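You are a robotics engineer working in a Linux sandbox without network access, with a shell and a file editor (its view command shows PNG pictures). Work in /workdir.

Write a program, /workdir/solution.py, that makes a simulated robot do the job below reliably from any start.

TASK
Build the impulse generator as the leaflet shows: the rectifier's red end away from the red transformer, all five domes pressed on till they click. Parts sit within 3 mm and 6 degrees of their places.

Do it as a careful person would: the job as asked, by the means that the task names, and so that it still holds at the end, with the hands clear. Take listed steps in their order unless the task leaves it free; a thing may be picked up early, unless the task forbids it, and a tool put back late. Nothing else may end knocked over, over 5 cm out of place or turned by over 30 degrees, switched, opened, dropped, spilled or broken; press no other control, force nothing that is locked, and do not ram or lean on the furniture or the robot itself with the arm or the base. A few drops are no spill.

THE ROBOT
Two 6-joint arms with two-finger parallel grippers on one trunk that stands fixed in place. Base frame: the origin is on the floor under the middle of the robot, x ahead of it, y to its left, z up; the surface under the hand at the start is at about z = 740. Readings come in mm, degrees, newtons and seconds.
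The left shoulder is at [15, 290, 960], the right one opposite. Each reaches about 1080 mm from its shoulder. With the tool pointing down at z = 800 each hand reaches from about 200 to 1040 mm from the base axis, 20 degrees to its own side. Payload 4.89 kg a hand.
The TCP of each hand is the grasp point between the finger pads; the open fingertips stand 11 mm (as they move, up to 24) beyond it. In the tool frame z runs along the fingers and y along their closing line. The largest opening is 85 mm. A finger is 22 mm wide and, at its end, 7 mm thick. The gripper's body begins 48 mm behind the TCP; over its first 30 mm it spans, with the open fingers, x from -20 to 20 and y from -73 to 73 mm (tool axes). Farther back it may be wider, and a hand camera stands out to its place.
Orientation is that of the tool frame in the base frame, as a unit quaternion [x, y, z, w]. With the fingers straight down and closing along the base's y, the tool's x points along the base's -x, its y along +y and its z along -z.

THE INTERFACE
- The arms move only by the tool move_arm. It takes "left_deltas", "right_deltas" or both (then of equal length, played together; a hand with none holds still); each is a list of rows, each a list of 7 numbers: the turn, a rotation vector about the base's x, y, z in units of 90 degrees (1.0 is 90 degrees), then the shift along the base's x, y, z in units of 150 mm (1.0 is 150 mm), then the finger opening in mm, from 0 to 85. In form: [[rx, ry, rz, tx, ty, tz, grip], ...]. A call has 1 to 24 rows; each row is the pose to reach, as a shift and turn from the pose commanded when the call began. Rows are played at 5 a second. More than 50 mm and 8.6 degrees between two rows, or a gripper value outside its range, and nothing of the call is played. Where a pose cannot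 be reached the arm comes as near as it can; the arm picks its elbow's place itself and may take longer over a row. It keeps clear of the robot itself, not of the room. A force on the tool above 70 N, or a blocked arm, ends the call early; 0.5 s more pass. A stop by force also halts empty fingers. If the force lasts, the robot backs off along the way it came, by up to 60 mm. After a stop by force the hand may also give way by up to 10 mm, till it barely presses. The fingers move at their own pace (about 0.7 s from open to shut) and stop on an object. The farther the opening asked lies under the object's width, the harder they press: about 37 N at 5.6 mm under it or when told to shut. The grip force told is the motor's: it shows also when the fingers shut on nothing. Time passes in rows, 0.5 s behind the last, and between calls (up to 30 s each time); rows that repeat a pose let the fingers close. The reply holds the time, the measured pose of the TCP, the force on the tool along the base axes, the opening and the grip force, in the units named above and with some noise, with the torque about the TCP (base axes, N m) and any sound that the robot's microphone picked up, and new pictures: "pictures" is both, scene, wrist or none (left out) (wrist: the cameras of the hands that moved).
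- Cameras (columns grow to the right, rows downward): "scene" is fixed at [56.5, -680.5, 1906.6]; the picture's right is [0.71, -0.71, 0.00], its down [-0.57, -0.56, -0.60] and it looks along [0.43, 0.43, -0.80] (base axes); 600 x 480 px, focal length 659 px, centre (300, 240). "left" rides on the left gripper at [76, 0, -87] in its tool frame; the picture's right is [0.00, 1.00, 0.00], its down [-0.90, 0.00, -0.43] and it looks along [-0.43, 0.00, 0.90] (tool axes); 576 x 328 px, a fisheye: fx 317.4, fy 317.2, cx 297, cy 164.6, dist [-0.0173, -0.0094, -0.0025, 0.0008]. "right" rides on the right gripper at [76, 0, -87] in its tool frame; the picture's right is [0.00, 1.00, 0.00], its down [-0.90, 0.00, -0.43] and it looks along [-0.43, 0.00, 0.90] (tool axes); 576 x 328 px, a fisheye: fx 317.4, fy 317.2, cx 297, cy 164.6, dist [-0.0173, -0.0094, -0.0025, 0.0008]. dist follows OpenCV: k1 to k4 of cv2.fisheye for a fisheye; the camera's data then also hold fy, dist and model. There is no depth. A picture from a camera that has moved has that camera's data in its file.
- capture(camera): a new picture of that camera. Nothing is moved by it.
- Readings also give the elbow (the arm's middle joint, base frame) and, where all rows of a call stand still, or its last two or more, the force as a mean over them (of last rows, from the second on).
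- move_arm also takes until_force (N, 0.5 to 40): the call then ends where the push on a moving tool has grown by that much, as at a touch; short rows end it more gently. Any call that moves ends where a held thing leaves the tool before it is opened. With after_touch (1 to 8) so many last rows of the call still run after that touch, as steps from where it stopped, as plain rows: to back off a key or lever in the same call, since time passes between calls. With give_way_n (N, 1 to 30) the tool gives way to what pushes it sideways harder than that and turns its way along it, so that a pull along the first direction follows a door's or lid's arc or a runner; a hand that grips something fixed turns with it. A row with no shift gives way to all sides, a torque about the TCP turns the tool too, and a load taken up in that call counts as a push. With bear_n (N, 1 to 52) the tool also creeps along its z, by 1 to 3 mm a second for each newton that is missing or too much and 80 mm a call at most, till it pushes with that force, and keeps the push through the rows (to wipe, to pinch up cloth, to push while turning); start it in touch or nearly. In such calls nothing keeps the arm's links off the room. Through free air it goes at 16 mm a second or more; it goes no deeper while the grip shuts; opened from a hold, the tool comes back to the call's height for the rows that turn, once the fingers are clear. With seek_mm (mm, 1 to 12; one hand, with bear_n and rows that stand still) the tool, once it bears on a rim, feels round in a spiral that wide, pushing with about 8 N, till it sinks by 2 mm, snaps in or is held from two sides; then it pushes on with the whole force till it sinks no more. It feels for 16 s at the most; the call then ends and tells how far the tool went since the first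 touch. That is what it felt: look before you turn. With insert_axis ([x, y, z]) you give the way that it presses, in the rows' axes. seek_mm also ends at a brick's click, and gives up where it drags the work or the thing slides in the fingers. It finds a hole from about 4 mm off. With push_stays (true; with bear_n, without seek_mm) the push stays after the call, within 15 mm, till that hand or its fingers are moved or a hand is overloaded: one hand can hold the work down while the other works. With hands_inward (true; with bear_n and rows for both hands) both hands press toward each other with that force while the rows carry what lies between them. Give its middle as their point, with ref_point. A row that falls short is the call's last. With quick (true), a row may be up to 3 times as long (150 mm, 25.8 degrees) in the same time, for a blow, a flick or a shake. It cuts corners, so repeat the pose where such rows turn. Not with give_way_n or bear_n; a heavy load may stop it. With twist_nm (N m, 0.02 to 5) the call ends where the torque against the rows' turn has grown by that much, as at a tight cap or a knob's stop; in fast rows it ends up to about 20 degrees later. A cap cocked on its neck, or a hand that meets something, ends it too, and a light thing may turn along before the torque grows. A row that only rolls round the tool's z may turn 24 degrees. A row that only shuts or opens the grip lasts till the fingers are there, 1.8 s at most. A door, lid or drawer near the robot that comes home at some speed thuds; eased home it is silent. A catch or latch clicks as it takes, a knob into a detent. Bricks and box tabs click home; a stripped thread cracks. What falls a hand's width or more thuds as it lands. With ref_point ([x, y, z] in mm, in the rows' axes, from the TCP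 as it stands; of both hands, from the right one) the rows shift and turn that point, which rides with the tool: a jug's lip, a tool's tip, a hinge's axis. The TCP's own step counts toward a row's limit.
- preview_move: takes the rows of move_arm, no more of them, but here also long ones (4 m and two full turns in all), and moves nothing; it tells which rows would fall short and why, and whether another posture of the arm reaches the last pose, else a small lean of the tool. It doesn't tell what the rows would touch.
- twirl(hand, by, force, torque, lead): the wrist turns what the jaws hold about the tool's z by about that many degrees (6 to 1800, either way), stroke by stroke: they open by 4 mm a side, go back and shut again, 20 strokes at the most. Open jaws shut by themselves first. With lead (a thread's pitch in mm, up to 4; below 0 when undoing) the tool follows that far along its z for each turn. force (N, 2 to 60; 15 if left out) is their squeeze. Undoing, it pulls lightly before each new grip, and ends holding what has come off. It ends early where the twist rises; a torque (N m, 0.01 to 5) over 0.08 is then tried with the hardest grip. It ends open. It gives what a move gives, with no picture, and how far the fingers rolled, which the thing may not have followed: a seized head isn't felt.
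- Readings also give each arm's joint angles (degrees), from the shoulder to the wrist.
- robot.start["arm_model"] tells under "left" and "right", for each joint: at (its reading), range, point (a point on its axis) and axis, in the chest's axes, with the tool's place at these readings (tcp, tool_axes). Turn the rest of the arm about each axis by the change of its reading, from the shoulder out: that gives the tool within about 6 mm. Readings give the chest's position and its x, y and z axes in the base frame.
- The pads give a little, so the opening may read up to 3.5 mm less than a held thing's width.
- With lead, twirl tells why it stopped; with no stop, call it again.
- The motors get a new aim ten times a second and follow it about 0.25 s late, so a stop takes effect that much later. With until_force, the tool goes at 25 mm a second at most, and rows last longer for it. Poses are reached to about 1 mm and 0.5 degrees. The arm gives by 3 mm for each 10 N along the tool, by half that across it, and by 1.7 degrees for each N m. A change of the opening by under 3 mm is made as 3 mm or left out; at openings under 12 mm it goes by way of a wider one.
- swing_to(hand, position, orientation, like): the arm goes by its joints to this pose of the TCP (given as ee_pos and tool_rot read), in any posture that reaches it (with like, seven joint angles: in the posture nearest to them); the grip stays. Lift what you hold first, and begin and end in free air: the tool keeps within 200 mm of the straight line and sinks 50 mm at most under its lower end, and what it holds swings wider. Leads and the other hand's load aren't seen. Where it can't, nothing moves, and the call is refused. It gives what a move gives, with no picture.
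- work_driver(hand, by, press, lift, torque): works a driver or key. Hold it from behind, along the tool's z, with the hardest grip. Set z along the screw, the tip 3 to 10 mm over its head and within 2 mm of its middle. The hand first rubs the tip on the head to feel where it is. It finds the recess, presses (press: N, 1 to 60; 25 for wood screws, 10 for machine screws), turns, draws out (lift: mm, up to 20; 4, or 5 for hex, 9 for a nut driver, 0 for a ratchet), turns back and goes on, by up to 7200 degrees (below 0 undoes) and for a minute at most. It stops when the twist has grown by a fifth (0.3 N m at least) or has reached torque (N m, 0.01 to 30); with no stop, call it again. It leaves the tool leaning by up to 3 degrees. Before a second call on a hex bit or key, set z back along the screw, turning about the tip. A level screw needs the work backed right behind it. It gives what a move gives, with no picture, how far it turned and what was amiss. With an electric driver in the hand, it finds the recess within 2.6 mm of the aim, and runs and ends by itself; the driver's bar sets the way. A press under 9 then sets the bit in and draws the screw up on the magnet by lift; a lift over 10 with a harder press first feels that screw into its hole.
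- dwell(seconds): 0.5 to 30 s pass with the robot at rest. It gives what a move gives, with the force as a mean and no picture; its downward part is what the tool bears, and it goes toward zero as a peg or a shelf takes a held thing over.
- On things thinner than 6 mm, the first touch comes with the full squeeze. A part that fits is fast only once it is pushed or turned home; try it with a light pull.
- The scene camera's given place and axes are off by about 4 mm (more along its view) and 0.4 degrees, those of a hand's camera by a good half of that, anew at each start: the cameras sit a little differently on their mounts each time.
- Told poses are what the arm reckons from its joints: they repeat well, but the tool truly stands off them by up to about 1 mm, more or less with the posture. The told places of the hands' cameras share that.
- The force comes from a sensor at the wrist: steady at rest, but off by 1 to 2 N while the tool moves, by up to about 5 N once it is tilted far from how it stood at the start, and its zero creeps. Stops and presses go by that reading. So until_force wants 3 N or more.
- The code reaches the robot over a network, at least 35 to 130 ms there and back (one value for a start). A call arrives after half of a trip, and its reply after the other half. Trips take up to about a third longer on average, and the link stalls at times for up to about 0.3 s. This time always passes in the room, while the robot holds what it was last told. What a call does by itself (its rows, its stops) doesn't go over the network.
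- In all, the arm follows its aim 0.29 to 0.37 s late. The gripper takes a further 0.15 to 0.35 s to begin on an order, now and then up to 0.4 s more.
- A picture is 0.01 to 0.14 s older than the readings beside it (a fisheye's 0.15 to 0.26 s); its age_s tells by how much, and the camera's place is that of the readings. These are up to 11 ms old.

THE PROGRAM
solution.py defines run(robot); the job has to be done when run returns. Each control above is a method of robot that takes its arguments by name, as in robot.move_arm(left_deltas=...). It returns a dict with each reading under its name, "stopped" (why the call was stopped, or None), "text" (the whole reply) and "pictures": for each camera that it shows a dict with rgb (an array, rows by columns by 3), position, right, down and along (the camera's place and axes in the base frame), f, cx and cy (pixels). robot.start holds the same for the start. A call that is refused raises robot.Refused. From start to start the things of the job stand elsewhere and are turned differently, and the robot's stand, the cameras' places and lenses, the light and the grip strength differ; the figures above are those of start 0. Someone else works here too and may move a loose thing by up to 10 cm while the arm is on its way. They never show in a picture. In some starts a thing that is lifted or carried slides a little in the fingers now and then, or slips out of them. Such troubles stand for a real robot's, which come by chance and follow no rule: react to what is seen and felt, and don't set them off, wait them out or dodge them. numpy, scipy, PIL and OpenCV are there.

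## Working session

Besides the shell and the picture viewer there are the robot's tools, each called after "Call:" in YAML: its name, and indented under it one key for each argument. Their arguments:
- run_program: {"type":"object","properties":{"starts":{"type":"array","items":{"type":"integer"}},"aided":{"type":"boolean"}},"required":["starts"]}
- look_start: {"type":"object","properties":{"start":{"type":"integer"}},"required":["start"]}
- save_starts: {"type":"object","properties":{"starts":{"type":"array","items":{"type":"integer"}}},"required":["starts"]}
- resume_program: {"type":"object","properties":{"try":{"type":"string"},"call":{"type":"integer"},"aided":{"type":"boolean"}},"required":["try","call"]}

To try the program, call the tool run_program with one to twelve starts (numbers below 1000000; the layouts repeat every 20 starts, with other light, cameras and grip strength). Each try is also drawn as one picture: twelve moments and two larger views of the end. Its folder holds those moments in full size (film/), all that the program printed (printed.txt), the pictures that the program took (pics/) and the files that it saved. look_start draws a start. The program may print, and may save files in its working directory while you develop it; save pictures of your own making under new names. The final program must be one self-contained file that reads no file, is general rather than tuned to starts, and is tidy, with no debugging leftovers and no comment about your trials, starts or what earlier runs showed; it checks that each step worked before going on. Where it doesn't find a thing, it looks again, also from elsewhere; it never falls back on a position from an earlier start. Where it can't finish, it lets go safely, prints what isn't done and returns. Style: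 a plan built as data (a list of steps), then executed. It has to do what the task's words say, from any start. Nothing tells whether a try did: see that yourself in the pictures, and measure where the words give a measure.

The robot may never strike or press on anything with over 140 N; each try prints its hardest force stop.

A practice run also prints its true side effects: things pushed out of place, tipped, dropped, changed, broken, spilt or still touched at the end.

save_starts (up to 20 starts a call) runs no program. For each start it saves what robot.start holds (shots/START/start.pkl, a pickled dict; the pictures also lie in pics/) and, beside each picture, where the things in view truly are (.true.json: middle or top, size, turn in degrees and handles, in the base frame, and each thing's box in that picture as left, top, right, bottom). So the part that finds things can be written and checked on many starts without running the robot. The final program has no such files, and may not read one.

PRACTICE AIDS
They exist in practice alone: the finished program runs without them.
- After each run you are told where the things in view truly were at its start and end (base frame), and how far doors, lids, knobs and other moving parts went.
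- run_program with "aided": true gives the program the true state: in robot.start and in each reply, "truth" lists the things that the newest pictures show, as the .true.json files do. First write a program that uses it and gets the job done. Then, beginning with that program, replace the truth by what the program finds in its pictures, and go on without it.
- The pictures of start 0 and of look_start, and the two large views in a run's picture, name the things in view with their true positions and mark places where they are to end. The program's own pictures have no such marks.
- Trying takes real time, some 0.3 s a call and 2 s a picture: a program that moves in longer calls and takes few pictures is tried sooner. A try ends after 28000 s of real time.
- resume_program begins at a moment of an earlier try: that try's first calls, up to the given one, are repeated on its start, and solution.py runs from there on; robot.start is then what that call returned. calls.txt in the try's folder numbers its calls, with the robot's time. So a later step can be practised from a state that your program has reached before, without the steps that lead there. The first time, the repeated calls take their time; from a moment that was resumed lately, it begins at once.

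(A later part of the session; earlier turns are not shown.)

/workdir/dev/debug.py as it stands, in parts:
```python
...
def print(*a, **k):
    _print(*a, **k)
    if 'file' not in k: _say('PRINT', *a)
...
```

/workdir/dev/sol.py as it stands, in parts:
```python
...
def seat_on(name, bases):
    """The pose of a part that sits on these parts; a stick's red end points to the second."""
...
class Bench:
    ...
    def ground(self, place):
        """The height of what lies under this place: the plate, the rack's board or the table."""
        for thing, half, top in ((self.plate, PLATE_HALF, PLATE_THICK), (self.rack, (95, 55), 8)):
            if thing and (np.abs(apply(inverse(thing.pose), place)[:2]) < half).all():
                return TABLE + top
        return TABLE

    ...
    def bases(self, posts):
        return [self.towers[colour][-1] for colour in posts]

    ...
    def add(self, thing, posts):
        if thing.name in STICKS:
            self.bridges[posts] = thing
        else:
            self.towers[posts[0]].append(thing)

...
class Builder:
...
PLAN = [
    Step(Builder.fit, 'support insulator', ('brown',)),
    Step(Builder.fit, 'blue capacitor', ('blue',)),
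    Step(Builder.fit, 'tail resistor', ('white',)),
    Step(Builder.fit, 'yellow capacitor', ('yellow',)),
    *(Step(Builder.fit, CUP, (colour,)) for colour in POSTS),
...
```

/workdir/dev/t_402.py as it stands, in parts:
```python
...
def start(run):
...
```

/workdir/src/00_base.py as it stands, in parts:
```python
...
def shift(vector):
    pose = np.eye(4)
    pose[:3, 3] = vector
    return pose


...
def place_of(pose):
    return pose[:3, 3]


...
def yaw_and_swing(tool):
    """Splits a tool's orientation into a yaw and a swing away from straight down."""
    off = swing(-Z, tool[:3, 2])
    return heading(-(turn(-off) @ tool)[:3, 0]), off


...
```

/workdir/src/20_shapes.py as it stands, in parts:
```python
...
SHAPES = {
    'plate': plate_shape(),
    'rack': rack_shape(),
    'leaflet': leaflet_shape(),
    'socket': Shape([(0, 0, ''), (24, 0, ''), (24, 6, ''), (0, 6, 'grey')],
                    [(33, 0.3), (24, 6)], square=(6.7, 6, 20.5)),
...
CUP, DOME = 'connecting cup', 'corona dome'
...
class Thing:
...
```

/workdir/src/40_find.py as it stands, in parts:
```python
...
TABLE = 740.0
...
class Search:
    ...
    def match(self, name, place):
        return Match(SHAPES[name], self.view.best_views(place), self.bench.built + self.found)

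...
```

```bash
cd /workdir; cat src/30_fit.py; cat src/40_find.py
```

```text
# ------------------------------------------------------------------ fitting a shape to pictures

IN_PLACE = np.zeros((1, 3))


def grid(reach, step, axes=(X, Y)):
    steps = np.arange(-reach, reach + step / 2, step)
    return np.array(list(itertools.product(steps, repeat=len(axes)))) @ np.array(axes)


def outline_in(picture, curves, pose):
    """The curves' pixels and their normals in the picture."""
    pixels = picture.project(apply(pose, curves[:, :3]))
    along = unit(picture.project(apply(pose, curves[:, :3] + 0.1 * curves[:, 3:])) - pixels)
    return pixels, along[:, ::-1] * (-1, 1)


def find_edges(picture, pixels, normals, reach):
    """Seeks an edge across each point; gives where it lies and how much to trust it."""
    steps = np.arange(-reach - 1, reach + 1.01, 0.25)
    colours = picture.colours(pixels[:, None] + steps[:, None] * normals[:, None])
    slope, steps = length(colours[:, 4:] - colours[:, :-4]), steps[3:-3]
    before, here, after = slope[:, :-2], slope[:, 1:-1], slope[:, 2:]
    merit = (here >= before) * (here > after) * here * np.exp(-0.5 * (steps / reach) ** 2)
    rows, peak = np.arange(len(pixels)), merit.argmax(1)
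    before, here, after = before[rows, peak], here[rows, peak], after[rows, peak]
    offset = steps[peak] + 0.125 * (before - after) / np.minimum(before - 2 * here + after, -1e-6)
    trust = (merit[rows, peak] > 0) * here ** 2 / (here ** 2 + 10.0 ** 2)
    return pixels + np.clip(offset, -reach - 1, reach + 1)[:, None] * normals, trust


class Match:
    """Compares a shape with pictures, in which other things may hide it."""

    def __init__(self, shape, pictures, others=()):
        self.shape, self.pictures, self.others = shape, pictures, others

    def seen(self, picture, points):
        shown = picture.shows(points)
        for other in self.others:
            shown &= ~other.hides(points, place_of(picture.pose))
        return shown

    def curves(self, pose):
        """Each picture that shows some of the shape's edges, with these in the shape's frame."""
        for picture in self.pictures:
            curves = self.shape.edges(apply(inverse(pose), place_of(picture.pose)))
            curves = curves[self.seen(picture, apply(pose, curves[:, :3]))]
            if len(curves):
                yield picture, curves

    def edge_scores(self, pose, offsets=IN_PLACE):
        """For each shift of the pose, how well the pictures' edges follow the shape's (-1 to 1)."""
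        total, count = np.zeros(len(offsets)), 0
        for picture, curves in self.curves(pose):
            x, y = outline_in(picture, curves, pose)[1].T
            pixels = picture.project(apply(pose, curves[:, :3]) + offsets[:, None])
            grain = sample(picture.grain, pixels)
            total += grain[..., 0] @ (x * x - y * y) + grain[..., 1] @ (2 * x * y)
            count += len(curves)
        return total / max(count, 40)

    def paint_scores(self, pose, offsets=IN_PLACE):
        """For each shift, how well the shape's paints are borne out (0 to 1)."""
        values = {paint: [np.full((len(offsets), 3), 0.2)] for paint in self.shape.paints}
        for picture in self.pictures:
            eye = apply(inverse(pose), place_of(picture.pose))
            points, paints = self.shape.patches(eye, pose[2, :3])
            points = apply(pose, points)
            shown = self.seen(picture, points)
            for paint in set(paints[shown]):
                pixels = picture.project(points[shown & (paints == paint)] + offsets[:, None])
                values[paint].append(sample(picture.paint(paint), pixels) / 255)
        shares = np.array([np.hstack(found).mean(1) for found in values.values()])
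        return (shares.min(0) + shares.mean(0)) / 2

    def scores(self, pose, offsets=IN_PLACE):
        edges = np.maximum(self.edge_scores(pose, offsets), 0)
        return np.sqrt(edges * self.paint_scores(pose, offsets))

    def likeness(self, pose):
        return self.scores(pose)[0]

    def search(self, poses, offsets):
        """The best of these poses, each tried with all the shifts."""
        scores = np.array([self.scores(pose, offsets) for pose in poses])
        which, offset = np.unravel_index(scores.argmax(), scores.shape)
        return shift(offsets[offset]) @ poses[which]

    def refine(self, pose, give, frame=None, reaches=(3, 2, 1.5, 1.5), cameras=()):
        """Draws the shape's edges onto those of the pictures.

        give holds how far the pose may be off: three shifts and three turns in the frame's axes
        (the shape's own by default). The mounts of the given cameras are corrected along with it.
        """
        frame = pose if frame is None else frame
        give = np.r_[give, np.tile((2, 2, 2, 0.3, 0.3, 0.3), len(cameras))]
        values = np.concatenate([np.zeros(6), *(camera.mount for camera in cameras)])
        free, rest = np.flatnonzero(give), inverse(frame) @ pose

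        def posed(trial):
            for camera, mount in zip(cameras, trial[6:].reshape(-1, 6)):
                camera.mount = mount
            return frame @ nudge(trial) @ rest

        def misses(trial, pairs):
            now = posed(trial)
            return np.concatenate([((picture.project(apply(now, points)) - found) * normals).sum(1)
                                   for picture, points, normals, found, _ in pairs])

        for reach in reaches:
            now, pairs = posed(values), []
            for picture, curves in self.curves(now):
                pixels, normals = outline_in(picture, curves, now)
                pairs.append((picture, curves[:, :3], normals,
                              *find_edges(picture, pixels, normals, reach)))
            if not pairs:
                break
            trust, miss = np.concatenate([pair[4] for pair in pairs]), misses(values, pairs)
            slopes = np.column_stack([misses(values + 0.01 * np.eye(len(values))[k], pairs) - miss
                                      for k in free]) / 0.01
            step, stiffness = np.zeros(len(free)), give[free] ** -2.0
            for width in np.geomspace(reach, max(reach / 4, 0.45), 6):
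                weights = trust / (1 + ((miss + slopes @ step) / width) ** 2)
                step = -np.linalg.solve(slopes.T @ (weights[:, None] * slopes) + np.diag(stiffness),
                                        slopes.T @ (weights * miss) + stiffness * values[free])
            values[free] += step
        return posed(values)


# ------------------------------------------------------------------ finding things

CELL = 3.0
AREA = np.array([[240.0, -700.0], [1110.0, 700.0]])     # where things may stand
TABLE = 740.0
PLATE_GIVE = (5, 5, 0, 0, 0, 3)
LYING = turn(Y * 90)                                    # lays a shape's z along x
SURE = {**dict.fromkeys(COLUMNS + STICKS, 0.45),         # likenesses that leave no doubt
        'tail resistor': 0.55, CUP: 0.46, DOME: 0.69}
ATTITUDES = [turn(Z * 360 * k / count) @ turn(Y * 22.5 * step)
             for step, count in enumerate((1, 6, 11, 15, 16, 15, 11, 6, 1)) for k in range(count)]


class Overview:
    """Several pictures, without the known things, laid onto level planes and averaged."""

    def __init__(self, pictures, known=()):
        self.pictures, self.layers, self.maps = pictures, {}, {}
        known = [thing for thing in known if thing.name != 'socket']
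        self.covers = [picture.covered(known) for picture in pictures]
        steps = [np.arange(low, high, CELL) for low, high in AREA.T]
        self.places = np.stack(np.meshgrid(*steps, [TABLE], indexing='ij'), -1)[:, :, 0]

    def layer(self, height):
        """For each picture: the cells that it shows at this height, their pixels and weights."""
        if height not in self.layers:
            points, self.layers[height] = self.places.reshape(-1, 3) + Z * height, []
            for picture, cover in zip(self.pictures, self.covers):
                steep = unit(place_of(picture.pose) - points)[:, 2]
                cells = np.flatnonzero(steep > 0.68)
                pixels = picture.project(points[cells])
                shown = picture.shows(points[cells], pixels)
                shown[shown] = ~cover[tuple(pixels[shown].astype(int).T[::-1])]
                columns, rows = np.rint(pixels[shown]).astype(np.int16).T
                cells = cells[shown].astype(np.int32)
                self.layers[height].append((cells, rows, columns, np.float16(steep[cells] ** 2)))
        return self.layers[height]

    def map(self, paint, height):
        if (paint, height) not in self.maps:
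            total, weight = np.zeros((2, self.places.size // 3), np.float32)
            for picture, (cells, rows, columns, weights) in zip(self.pictures, self.layer(height)):
                total[cells] += picture.paint(paint)[rows, columns] / 255 * weights
                weight[cells] += weights
            self.maps[paint, height] = (total / (weight + 1e-3)).reshape(self.places.shape[:2])
        return self.maps[paint, height]

    def mean(self, paint, height, spots, yaw=0.0):
        """For each cell, the paint's share at these spots around it."""
        cells = np.rint(apply(turn(Z * yaw), spots)[:, :2] / CELL).astype(int)
        reach = np.abs(cells).max()
        kernel = np.zeros((2 * reach + 1,) * 2, np.float32)
        np.add.at(kernel, tuple((cells + reach).T), 1 / len(cells))
        return cv2.filter2D(self.map(paint, height), -1, kernel, borderType=cv2.BORDER_CONSTANT)

    def within(self, pose, low, high):
        """Which cells lie in a rectangle of this pose's frame."""
        local = apply(inverse(pose), self.places)[..., :2]
        return ((local > low) & (local < high)).all(-1)

    def peaks(self, scorer, yaws, count=1, allowed=True):
        """The best places and yaws by the scorer, as poses on the table with their scores."""
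        scores = np.array([scorer(yaw) for yaw in yaws])
        best, found = np.where(allowed, scores.max(0), -np.inf), []
        for _ in range(count):
            cell = np.unravel_index(best.argmax(), best.shape)
            yaw = yaws[scores[(slice(None), *cell)].argmax()]
            found.append((shift(self.places[cell]) @ turn(Z * yaw), best[cell]))
            best[length(self.places - self.places[cell]) < 22] = -np.inf
        return found

    def best_views(self, place, count=6):
        shown = [picture for picture in self.pictures if picture.shows(place[None])[0]
                 and unit(place_of(picture.pose) - place)[2] > 0.62]
        return sorted(shown, key=lambda picture: length(place_of(picture.pose) - place))[:count]


def patch(half_x, half_y, x=0.0, y=0.0, step=CELL):
    return block((x - half_x, y - half_y, 0), (x + half_x, y + half_y, 0), step)


def circle(radius, colour):
    return ring(radius, 0, CELL)[:, :3] + post(colour)


def find_plate(view):
    def scorer(yaw):
        rings = sum(view.mean(colour, 16, circle(28.5, colour), yaw)
                    for colour in ('yellow', 'blue', 'brown'))
        return (rings + view.mean('grey', 16, patch(90, 144, step=9), yaw)
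                + view.mean('red', 16, circle(20, 'red'), yaw)) / 5

    pose, score = view.peaks(scorer, np.arange(-180, 180, 4))[0]
    if score > 0.4:
        pose = Match(SHAPES['plate'], view.pictures).refine(
            shift(Z * PLATE_THICK) @ pose, PLATE_GIVE, reaches=(6, 4, 3))
        return Thing('plate', pose)


def fit_mount(camera, match, plate):
    """Corrects a camera's mount and the plate's pose, from ever wider guesses till they fit."""
    offsets, fits = grid(12, 1.5), []
    for spread in (0.8, 2.0):
        for guess in grid(spread, 0.8, np.eye(6)[3:5]):
            camera.mount = guess
            pose = shift(offsets[match.edge_scores(plate.pose, offsets).argmax()]) @ plate.pose
            pose = match.refine(pose, PLATE_GIVE, reaches=(5, 3, 2, 1.5), cameras=[camera])
            fits.append((match.edge_scores(pose)[0], camera.mount, pose))
        score, camera.mount, plate.pose = max(fits, key=lambda fit: fit[0])
        if score > 0.7:
            return
    if score < 0.5:
        raise Setback('a camera cannot be brought into line with the plate')


def calibrate(plate, pictures, others):
    """Corrects the plate's pose and the cameras' mounts, one by one and then together."""
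    cameras = list(dict.fromkeys(picture.camera for picture in pictures))
    for camera in cameras:
        own = [picture for picture in pictures if picture.camera is camera]
        fit_mount(camera, Match(plate.shape, own, others), plate)
    match = Match(plate.shape, pictures, others)
    plate.pose = match.refine(plate.pose, PLATE_GIVE, cameras=cameras)


def find_table(view, plate):
    """The corners of the green top round the plate."""
    green = cv2.erode((view.map('table', 0) > 0.7).astype(np.uint8), np.ones((3, 3), np.uint8))
    patches = cv2.connectedComponents(green, connectivity=4)[1]
    around = patches[view.within(plate.pose, (-150, -200), (150, 200))]
    places = view.places[patches == np.bincount(around, around > 0).argmax(), :2]
    return np.array([places.min(0), places.max(0)])


class Clutter:
    """What stands on the blue table next to this one: all through which no top has been seen.

    What stands at the back of it, like its leaflet, may overhang and counts as tall all over.
    """

    def __init__(self, table):
        axes = (np.arange(*table[:, 0], 6), table[1, 1] + np.arange(45, 285, 6),
                TABLE + np.arange(3, 285, 6))
        self.points = np.stack(np.meshgrid(*axes, indexing='ij'), -1)
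        self.solid = self.points[..., 2] < TABLE + 175
        self.back = self.points[..., 0, 0] > table[0, 0] + 350
        self.carve([])

    def carve(self, pictures):
        for picture in pictures:
            bare = np.maximum(picture.paint('table'), picture.paint('blue'))
            bare = cv2.erode(bare, np.ones((5, 5))) > 127
            points = self.points[self.solid]
            pixels = picture.project(points)
            through = picture.shows(points, pixels)
            through[through] = bare[tuple(pixels[through].astype(int).T[::-1])]
            self.solid[self.solid] = ~through
            self.solid = np.logical_and.accumulate(self.solid, axis=2)
        tall = binary_erosion(self.solid[..., 0] & self.back, iterations=3, border_value=1)
        taken = self.solid | binary_dilation(tall, np.ones((3, 3)), 4)[..., None]
        self.hull = self.points[taken & ~binary_erosion(taken)]

    def leave_out(self, parts):
        """Parts of the kit that stand over there are no clutter."""
        for part in parts:
            self.solid[cKDTree(part.hull[:, :2]).query(self.points[..., 0, :2])[0] < 15] = False
        self.carve([])


def find_rack(view):
    def scorer(yaw):
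        return (view.mean('wood', 8, patch(92, 52, step=6), yaw)
                - view.mean('wood', 8, frame_of(101, 61, 0, 6)[:, :3], yaw))

    pose, score = view.peaks(scorer, np.arange(-90, 90, 4))[0]
    if score > 0.35:
        match = Match(SHAPES['rack'], view.best_views(place_of(pose)))
        return Thing('rack', match.refine(pose, (5, 5, 0, 0, 0, 3), reaches=(5, 3, 2)))


def find_leaflet(view):
    ends = np.vstack([patch(0, 9, 8, y) for y in (-228, 228)])

    def scorer(yaw):
        face = sum(view.mean('table', height, patch(0, 204, height * 143 / 265), yaw)
                   for height in (16, 88))
        return (view.mean('table', 8, patch(3, 204, -10), yaw) - face
                + view.mean('table', 16, ends, yaw) / 2
                + view.mean('grey', 88, patch(0, 204, 88 * 143 / 265), yaw) / 2)

    pose, score = view.peaks(scorer, np.arange(-45, 46, 2))[0]
    if score > 0.9:
        match = Match(SHAPES['leaflet'], view.pictures)
        return Thing('leaflet', match.refine(pose, (5, 5, 0, 0, 0, 2), reaches=(8, 5, 3)))


def likely_places(view, shape, rest, count, allowed, by_edges=False):
    """Where the overview has the paints that the shape shows when it rests so."""
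    eye = apply(inverse(rest), (100, 0, 5000))
    points, paints = shape.patches(eye, rest[2, :3])
    groups = {paint: apply(rest, points[paints == paint]) for paint in set(paints)}
    points, _, paints = shape.skin
    for paint in set(paints) - set(groups) - {'', 'grey', 'metal'}:
        groups[paint] = apply(rest, points[paints == paint] * (0.4, 0.4, 1))
    if by_edges:
        groups['edges'] = apply(rest, shape.edges(eye)[:, :3])
    around = patch(66, 66)
    gaps = cKDTree(apply(rest, shape.hull) * (1, 1, 0)).query(around)[0]
    halo = around[(gaps > 6) & (gaps < 10)]

    def contrast(paint, spots, yaw):
        height = 8 * round(spots[:, 2].mean() / 8)
        return view.mean(paint, height, spots, yaw) - 0.7 * view.mean(paint, height, halo, yaw)

    yaws = [0] if abs(rest[2, 2]) > 0.9 else np.arange(0, 360, 15)
    peaks = view.peaks(lambda yaw: sum(contrast(*group, yaw) for group in groups.items()),
                       yaws, count, allowed)
    return [pose @ rest for pose, score in peaks if score > (0.1 if by_edges else 0.25)]


def grounded(shape, attitude, place):
    """The pose in this attitude with the middle over the place and the lowest point as low."""
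    lowest = apply(attitude, shape.hull)[:, 2].min()
    return shift(place - np.r_[apply(attitude, shape.middle)[:2], lowest]) @ attitude


def fit_resting(name, pose, match, reach):
    """The pose of a part that rests within about this reach of the given pose."""
    thing = Thing(name, pose)
    tilt = 10 * thing.fallen
    yaws = [0] if not (name in STICKS or tilt) else range(-18, 19, 6) if reach > 5 else (-6, 0, 6)
    pose = match.search([turned_about(thing.middle, yaw) @ pose for yaw in yaws], grid(reach, 1.5))
    if name in STICKS:
        return match.refine(pose, (3, 3, 3, 0, 6, 5), pose @ inverse(LYING), (4, 3, 2, 1.5))
    pivot, depth = shift(match.shape.middle), 1.5 * thing.fallen
    pose = match.refine(pose, (3, 3, depth, tilt, tilt, 0), pose @ pivot,
                        (5, 4, 3, 2) if tilt else (3, 2))
    if name != DOME:
        pose = max((pose @ turn(Z * yaw) for yaw in range(-45, 45, 5)),
                   key=lambda trial: match.edge_scores(trial, grid(0.5, 0.5)).max())
    return match.refine(pose, (2, 2, depth, tilt, tilt, 5 * (name != DOME)), pose @ pivot,
                        (2, 1.5, 1.5))


def settled(name, pose, match, ground):
    """The part's pose, set level on the ground if it is nearly so."""
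    sunk = ground + 9 - pose[2, 3]
    if name in STICKS and sunk > -2.5 and abs(pose[2, 2]) < 0.085 + max(sunk, 0) / 80:
        flat = shift(place_of(pose) + Z * sunk) @ turn(Z * heading(pose[:3, 2]))
        pose = match.search([flat @ LYING], grid(max(sunk, 0) // 1.5, 1))
        return match.refine(pose, (2, 2, 0, 0, 0, 3), flat, (2, 1.5))
    if Thing(name, pose).fallen and abs(pose[2, 3] - ground) < 3 and pose[2, 2] > 0.99:
        return fit_resting(name, shift((*place_of(pose)[:2], ground)), match, 1.5)
    return pose


def rests_freely(name, pose):
    """Whether a round part can lie so without leaning on something."""
    tilt = length(swing(Z, pose[:3, 2]))
    if name == DOME:
        return not 5 < tilt < 155
    return tilt < 5 or 84 < tilt < 98 or (name == CUP and 148 < tilt < 166)


def best_apart(rated, distance):
    """Of these (merit, place), the places from the best on, but none near a better one."""
    places = []
    for _, place in sorted(rated, key=lambda pair: -pair[0]):
        if all(length(place - other) > distance for other in places):
            places.append(place)
    return places


def overlap(first, second):
    """Whether two parts would have to stand in each other."""
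    return length(first.middle - second.middle) < 12 or any(
        a.shape.contains(apply(inverse(a.pose), b.hull)).mean() > 0.06
        for a, b in ((first, second), (second, first)))


class Search:
    """Finds the loose parts in some pictures.

    A trial is a part in a pose with its merit, which is 1 where the pictures leave no doubt.
    """

    def __init__(self, pictures, bench):
        self.bench, self.found, self.trials = bench, [], []
        self.view = view = Overview(pictures, bench.built)
        gaps = cKDTree(bench.clutter.hull).query(view.places, distance_upper_bound=9)[0]
        self.free = (view.within(np.eye(4), bench.table[0] - 25, bench.table[1] + (25, 200))
                     & ~view.within(bench.leaflet.pose, (-10, -215), (290, 215))
                     & ((gaps > 8) | (view.places[..., 1] < bench.table[1, 1] + 60)))

    def first_look(self):
        """The plainer a part looks, the later it is sought, so that it isn't taken for another."""
        for name in (*COLUMNS, CUP, *STICKS, DOME):
            for pose in self.laid_out(name):
                self.try_pose(name, pose)
            self.accept(1.0)

    def look_again(self, known):
        """Sees which parts have stayed; the others may be anywhere, in any attitude."""
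        for thing in known:
            self.try_pose(thing.name, thing.pose)
        self.accept(0.85)
        bench = self.bench
        self.view = Overview(self.view.pictures, bench.built + self.found)
        self.free &= self.view.within(np.eye(4), bench.table[0] - 5, bench.table[1] + (5, 200))
        for name in self.missing:
            for pose in self.laid_out(name):
                self.try_pose(name, pose)
            self.try_fallen(name)

    @property
    def missing(self):
        return self.bench.wanted - Counter(thing.name for thing in self.found)

    def fits_in(self, thing):
        return not any(overlap(thing, other) for other in self.found + self.bench.built)

    def match(self, name, place):
        return Match(SHAPES[name], self.view.best_views(place), self.bench.built + self.found)

    def places(self, name, rest, cells, by_edges=False):
        count = self.missing[name] + (6 if SHAPES[name].inside else 3)
        return likely_places(self.view, SHAPES[name], rest, count, cells & self.free, by_edges)

    def try_pose(self, name, pose):
        thing = Thing(name, pose)
        match = self.match(name, thing.middle)
        odds = 0.87 ** sum(length(thing.middle - place) < 25 for place in self.bench.tried_in_vain)
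        if match.paint_scores(pose)[0] > 0.2:
            thing.pose = fit_resting(name, pose, match, 6 if thing.fallen else 3)
            if thing.fallen:
                ground = self.bench.ground(thing.middle)
                thing.pose = settled(name, thing.pose, match, ground)
                lift = max(abs(thing.hull[:, 2].min() - ground) - 3, 0)
                odds *= (1 if rests_freely(name, thing.pose) else 0.75) / (1 + (lift / 8) ** 2)
            self.trials.append((odds * match.likeness(thing.pose) / SURE[name], thing))

    def laid_out(self, name):
        """Likely poses as the kit is laid out: standing on the table, a stick also raised."""
        view, bench = self.view, self.bench
        low = ~view.within(bench.plate.pose, (-105, -160), (105, 160))
        rests = [(np.eye(4), low)]
        if name in STICKS:
            raised = view.within(bench.plate.pose, (-115, -170), (115, 170))
            if bench.rack:
                raised |= view.within(bench.rack.pose, (-105, -65), (105, 65))
            rests = [(shift(Z * 10) @ LYING, low), (shift(Z * 23) @ LYING, raised)]
        return [pose for rest, cells in rests for pose in self.places(name, rest, cells)]

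    def try_fallen(self, name):
        """Seeks a part in any attitude, on the plate and the rack too."""
        on_plate = self.view.within(self.bench.plate.pose, np.negative(PLATE_HALF), PLATE_HALF)
        if name in COLUMNS:
            for ground, cells in ((0 * Z, ~on_plate), (PLATE_THICK * Z, on_plate)):
                lying = grounded(SHAPES[name], turn(Y * 92), ground)
                for pose in self.places(name, shift(ground), cells, by_edges=True):
                    self.try_pose(name, pose)
                for pose in self.places(name, lying, cells, by_edges=True):
                    self.try_pose(name, pose)
                    self.try_pose(name, turned_about(Thing(name, pose).middle, 180) @ pose)
        elif name in STICKS:
            for pose in self.laid_out(name):
                turned = [turned_about(place_of(pose), yaw) @ pose for yaw in range(0, 360, 10)]
                self.try_pose(name, self.match(name, place_of(pose)).search(turned, grid(12, 2)))
        else:
            places = [place_of(pose) for pose in self.places(DOME, np.eye(4), ~on_plate)]
            for place in places + self.round_things_on_plate():
                self.try_attitudes(name, np.r_[place[:2], self.bench.ground(place)])

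    def round_things_on_plate(self):
        """Their places; paint is of no use for this on the grey plate."""
        scans, posts = [], [place_of(tower[0].pose) for tower in self.bench.towers.values()]
        for tile in apply(self.bench.plate.pose, patch(76, 133, step=38)):
            match = self.match(DOME, tile)
            poses = [grounded(match.shape, turn(Y * tilt), tile) for tilt in (0, 180)]
            thing = Thing(DOME, match.search(poses, grid(19, 2)))
            if length((thing.middle - posts)[:, :2]).min() > 28 and self.fits_in(thing):
                scans.append((match.likeness(thing.pose), thing.middle))
        return best_apart(scans, 20)[:3]

    def try_attitudes(self, name, place):
        match = self.match(name, place + Z * 15)
        poses = sorted((match.search([grounded(match.shape, attitude, place)], grid(8, 2))
                        for attitude in ATTITUDES), key=match.likeness)
        for freely in (True, False):
            for pose in [pose for pose in poses if rests_freely(name, pose) == freely][-3:]:
                self.try_pose(name, pose)

    def accept(self, least):
        for merit, thing in sorted(self.trials, key=lambda trial: -trial[0]):
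            if merit > least and self.missing[thing.name] and self.fits_in(thing):
                self.found.append(thing)
                gaps = length((self.view.places - thing.middle)[..., :2])
                self.free &= gaps > thing.shape.radius + 8

    def doubts(self):
        """The places that call for a closer look."""
        return best_apart([(merit, thing.middle) for merit, thing in self.trials
                           if merit > 0.5 and self.missing[thing.name] and self.fits_in(thing)], 40)
```

```bash
cd /workdir; cat dev/t_402.py; echo ------; cat dev/t_432.py; echo -----; cat dev/t_432b.py; ls runs | tail -8; cat runs/028_start432/printed.txt
```

```text
from t_new2 import *
import json
def load(run):
    cams={'left':Camera(),'right':Camera()}; out=[]
    fs=sorted((f for f in glob.glob(f'/workdir/runs/{run}/pics/*.png') if '/000_' not in f),key=lambda f:int(os.path.basename(f).split('_')[0]))
    M=shift((76,0,-87)); M[:3,:3]=np.array([[0,1,0],[-.9026,0,-.4305],[-.4305,0,.9026]]).T
    def mk(f):
        d=json.load(open(f[:-3]+'json')); d['rgb']=np.ascontiguousarray(cv2.imread(f)[...,::-1]); side=f[:-4].split('_')[-1]
        p=Picture(d,cams[side],np.eye(4),85); p.tool=p.told@inverse(M); p.side=side; p.n=int(os.path.basename(f).split('_')[0]); return p
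    return fs,mk,cams
def start(run):
    fs,mk,cams=load(run); P=[mk(f) for f in fs[:18]]
    cams['left'].balance(P[:6]); cams['right'].balance(P[6:12])
    view=Overview(P[:12]); plate,leaflet=find_plate(view),find_leaflet(view)
    B=Bench(plate,find_table(view,plate),leaflet,find_rack(view)); calibrate(plate,P,B.towers['red']); B=Bench(plate,B.table,leaflet,B.rack)
    r=R(); r.start=pickle.load(open('/workdir/shots/0/start.pkl','rb')); b=Builder(r); b.bench=B
    for h in b.hands: h.aim=h.home
    B.clutter.carve(P); S=Search(P,B); S.first_look(); S.accept(.72); B.loose=S.found; B.clutter.leave_out(B.loose)
    return b,B,P,fs,mk
def draw(B,P):
    c=B.clutter.hull; im=topview(P[:12],10,.9); q=lambda x,y:(int((700-y)*.9),int((1110-x)*.9))
    for x,y,z in c[np.argsort(c[:,2])]: cv2.circle(im,q(x,y),1,tuple(int(k) for k in cv2.applyColorMap(np.uint8([[min(255,(z-740)*.9)]]),cv2.COLORMAP_JET)[0,0]),-1)
    return im[:,:420]
if __name__=='__main__':
    b,B,P,fs,mk=start('024_start402'); print(B.table)
    t=[t for t in B.loose if t.name.startswith('yellow')][0]; print(t.middle); ims=[]
    ns=[int(os.path.basename(f).split('_')[0]) for f in fs]
    for n in (None,195,229,262,295,328):
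        if n: i=ns.index(n); B.clutter.carve([mk(f) for f in fs[i:i+12]])
        c=choose_grip(b.hands,t,B.room([t])); print(n,c.cost,Room([B.clutter.hull]).load_gap(t)); 
        if n in (None,229,328): ims.append(draw(B,P))
    sheet(ims,3)
------
from t_402 import *
b,B,P,fs,mk=start('028_start432'); step=PLAN[-2]; ims=[]
for st in PLAN[:-2]:
    if st.action is Builder.fit: B.add(Thing(st.part,seat_on(st.part,B.bases(st.posts))),st.posts)
B.loose=[]; bases=B.bases(step.posts)
seat=seat_on(step.part,bases)
for f in fs[100:]:
    p=mk(f)
    if p.n>560 and length((place_of(p.tool)-place_of(seat))[:2])<55 and p.tool[2,3]<1020:
        p.opening=50; thing=Thing(step.part,seat); m=B.match(thing,[p]); m.others=[o for o in m.others if o not in bases]
        ps=[m.refine(thing.pose,(1,1,1,0,0,0),reaches=(2,1.5)),fit_resting(step.part,thing.pose,m,1.5)]
        print(p.n,p.side,place_of(p.tool).round(),np.round([(m.likeness(q),m.edge_scores(q)[0],m.paint_scores(q)[0],length(place_of(q-seat))) for q in ps],2).tolist()); ims.append(crop(p,thing.shape,ps[1],100,2,str(p.n)))
sheet(ims[:6],3)
-----
from t_402 import *
b,B,P,fs,mk=start('028_start432'); ims=[]
for st in PLAN[:-2]:
    if st.action is Builder.fit: B.add(Thing(st.part,seat_on(st.part,B.bases(st.posts))),st.posts)
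B.loose=[]; N={int(os.path.basename(f).split('_')[0]):f for f in fs}; S=SHAPES[DOME]
keep={}
for ns in ((645,647),(676,678)):
    ps=[mk(N[n]) for n in ns]
    for p in ps: p.opening=56
    place=np.r_[place_of(ps[-1].tool)[:2],TABLE]; place[2]=B.ground(place); m=B.match(Thing(DOME,shift(place)),ps); print(ns,place,[yaw_and_swing(p.tool) for p in ps])
    for tilt in (0,180):
        pose=m.search([grounded(S,turn(Y*tilt),place)],grid(24,1.5)); pose=max((fit_resting(DOME,pose,m,r) for r in (3,12)),key=m.likeness)
        print(tilt,Thing(DOME,pose).middle.round(1),pose[2,2].round(3),m.likeness(pose).round(2),m.edge_scores(pose).round(2),m.paint_scores(pose).round(2))
        ims+=[crop(p,S,pose,48,3,f'{p.n} {tilt}') for p in ps]
    keep[ns]=(ps,place)
pickle.dump(keep,open('/tmp/k432.pkl','wb'))
top=np.vstack([np.hstack(ims[:4]),np.hstack(ims[4:])])
cv2.imwrite('/workdir/pics/m.png',np.vstack([top,np.hstack([cv2.imread(N[n]) for n in (659,666)])]))
027_start427
027_start428
028_start423
028_start429
028_start430
028_start431
028_start432
028_start433
fit the connecting cup at blue: the right arm was stopped: stopped in row 5 (right hand): the held thing left the tool; the commanded pose is now the measured one
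fit the corona dome at blue: the left arm was stopped: stopped in row 7 (left hand): the held thing left the tool; the commanded pose is now the measured one
fit the corona dome at yellow: the corona dome does not sit as it should
fit the corona dome at yellow: the corona dome is not where it was
fit the corona dome at yellow: the corona dome is not where it was
fit the corona dome at yellow: the corona dome cannot be gripped
fit the corona dome at yellow: the corona dome cannot be gripped
fit the corona dome at yellow: the corona dome cannot be gripped
fit the corona dome at yellow: the corona dome cannot be gripped
fit the corona dome at yellow: the corona dome cannot be gripped
fit the corona dome at yellow: the corona dome cannot be gripped
fit the corona dome at yellow: the corona dome cannot be gripped
Stopping: the step was tried ten times. Not done:
  fit the corona dome at yellow
  press the corona dome at yellow
```

```bash
cd /workdir/dev; cat > t_432c.py <<'E'
from t_402 import *
b,B,P,fs,mk=start('028_start432'); ims=[]
for st in PLAN[:-2]:
    if st.action is Builder.fit: B.add(Thing(st.part,seat_on(st.part,B.bases(st.posts))),st.posts)
B.loose=[]; N={int(os.path.basename(f).split('_')[0]):f for f in fs}; S=SHAPES[DOME]
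print([(n,N[n][-9:-4],place_of(mk(N[n]).tool).round().tolist()) for n in N if 600<n<700])
for ns in ((628,630),(632,)):
    ps=[mk(N[n]) for n in ns]
    for p in ps: p.opening=56
    place=np.r_[place_of(ps[-1].tool)[:2],TABLE]; place[2]=B.ground(place); m=B.match(Thing(DOME,shift(place)),ps); print(ns,place,[yaw_and_swing(p.tool) for p in ps])
cv2.imwrite('/workdir/pics/m.png',np.vstack([np.hstack([cv2.imread(N[n]) for n in r]) for r in ((628,630),(632,641),(645,647))]))
E
python t_432c.py; sed -n 620,690p ../runs/028_start432/calls.txt | cut -c1-150
```

```text
[(608, 'right', [615.0, -167.0, 885.0]), (610, 'right', [633.0, -161.0, 884.0]), (619, 'right', [538.0, -253.0, 822.0]), (628, 'right', [534.0, -257.0, 885.0]), (630, 'right', [538.0, -249.0, 885.0]), (632, 'right', [542.0, -251.0, 885.0]), (641, 'right', [419.0, 250.0, 1050.0]), (645, '_left', [420.0, 266.0, 1338.0]), (647, '_left', [434.0, 266.0, 1338.0]), (659, '_left', [566.0, 219.0, 812.0]), (666, '_left', [626.0, 267.0, 813.0]), (674, '_left', [626.0, 267.0, 887.0]), (676, '_left', [625.0, 266.0, 886.0]), (678, '_left', [627.0, 267.0, 887.0]), (685, '_left', [606.0, -9.0, 941.0]), (694, '_left', [582.0, 21.0, 967.0]), (697, '_left', [421.0, 400.0, 1051.0]), (699, '_left', [421.0, 130.0, 1051.0])]
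(628, 630) [ 538.37289356 -248.58521718  740.        ] [(-50.74946246004606, array([  9.22998425, -13.37375165,   0.        ])), (-5.2056707550261505, array([ 2.85591487,  5.26378553, -0.        ]))]
(632,) [ 541.94201685 -251.13328048  740.        ] [(84.9776529121554, array([-5.34256174,  2.665502  ,  0.        ]))]
620 1499.6 s capture
621 1503.6 s move_arm
622 1503.7 s capture
623 1505.0 s move_arm
624 1509.8 s move_arm
625 1511.7 s move_arm
626 1513.9 s move_arm
627 1519.7 s move_arm
628 1523.0 s move_arm
629 1523.1 s capture
630 1524.7 s move_arm
631 1525.6 s move_arm
632 1527.3 s move_arm
633 1529.5 s move_arm
634 1530.5 s move_arm
635 1532.4 s move_arm
636 1534.8 s move_arm
637 1534.9 s capture
638 1538.5 s move_arm
639 1540.7 s move_arm
640 1540.8 s capture
641 1543.8 s move_arm
642 1543.9 s capture
643 1546.4 s move_arm
644 1546.5 s capture
645 1549.1 s move_arm
646 1549.2 s capture
647 1552.2 s move_arm
648 1552.3 s capture
649 1554.8 s move_arm
650 1555.0 s capture
651 1557.1 s move_arm
652 1559.3 s move_arm
653 1559.4 s capture
654 1562.3 s move_arm
655 1562.5 s capture
656 1565.0 s move_arm
657 1565.2 s capture
658 1567.7 s move_arm
659 1567.8 s capture
660 1570.8 s move_arm
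661 1570.9 s capture
662 1573.5 s move_arm
663 1573.6 s capture
664 1575.7 s move_arm
665 1580.3 s move_arm
666 1580.5 s capture
667 1613.4 s move_arm
668 1613.5 s capture
669 1616.7 s move_arm
670 1616.8 s capture
671 1620.7 s move_arm
672 1620.8 s capture
673 1654.5 s move_arm
674 1659.7 s move_arm
675 1659.8 s capture
676 1663.8 s move_arm
677 1663.9 s capture
678 1665.7 s move_arm
679 1667.1 s move_arm
680 1671.2 s move_arm
681 1673.6 s move_arm
682 1673.7 s capture
683 1676.7 s move_arm
684 1676.8 s capture
685 1679.3 s move_arm
686 1679.4 s capture
687 1682.0 s move_arm
688 1682.1 s capture
689 1685.1 s move_arm
690 1685.2 s capture
```

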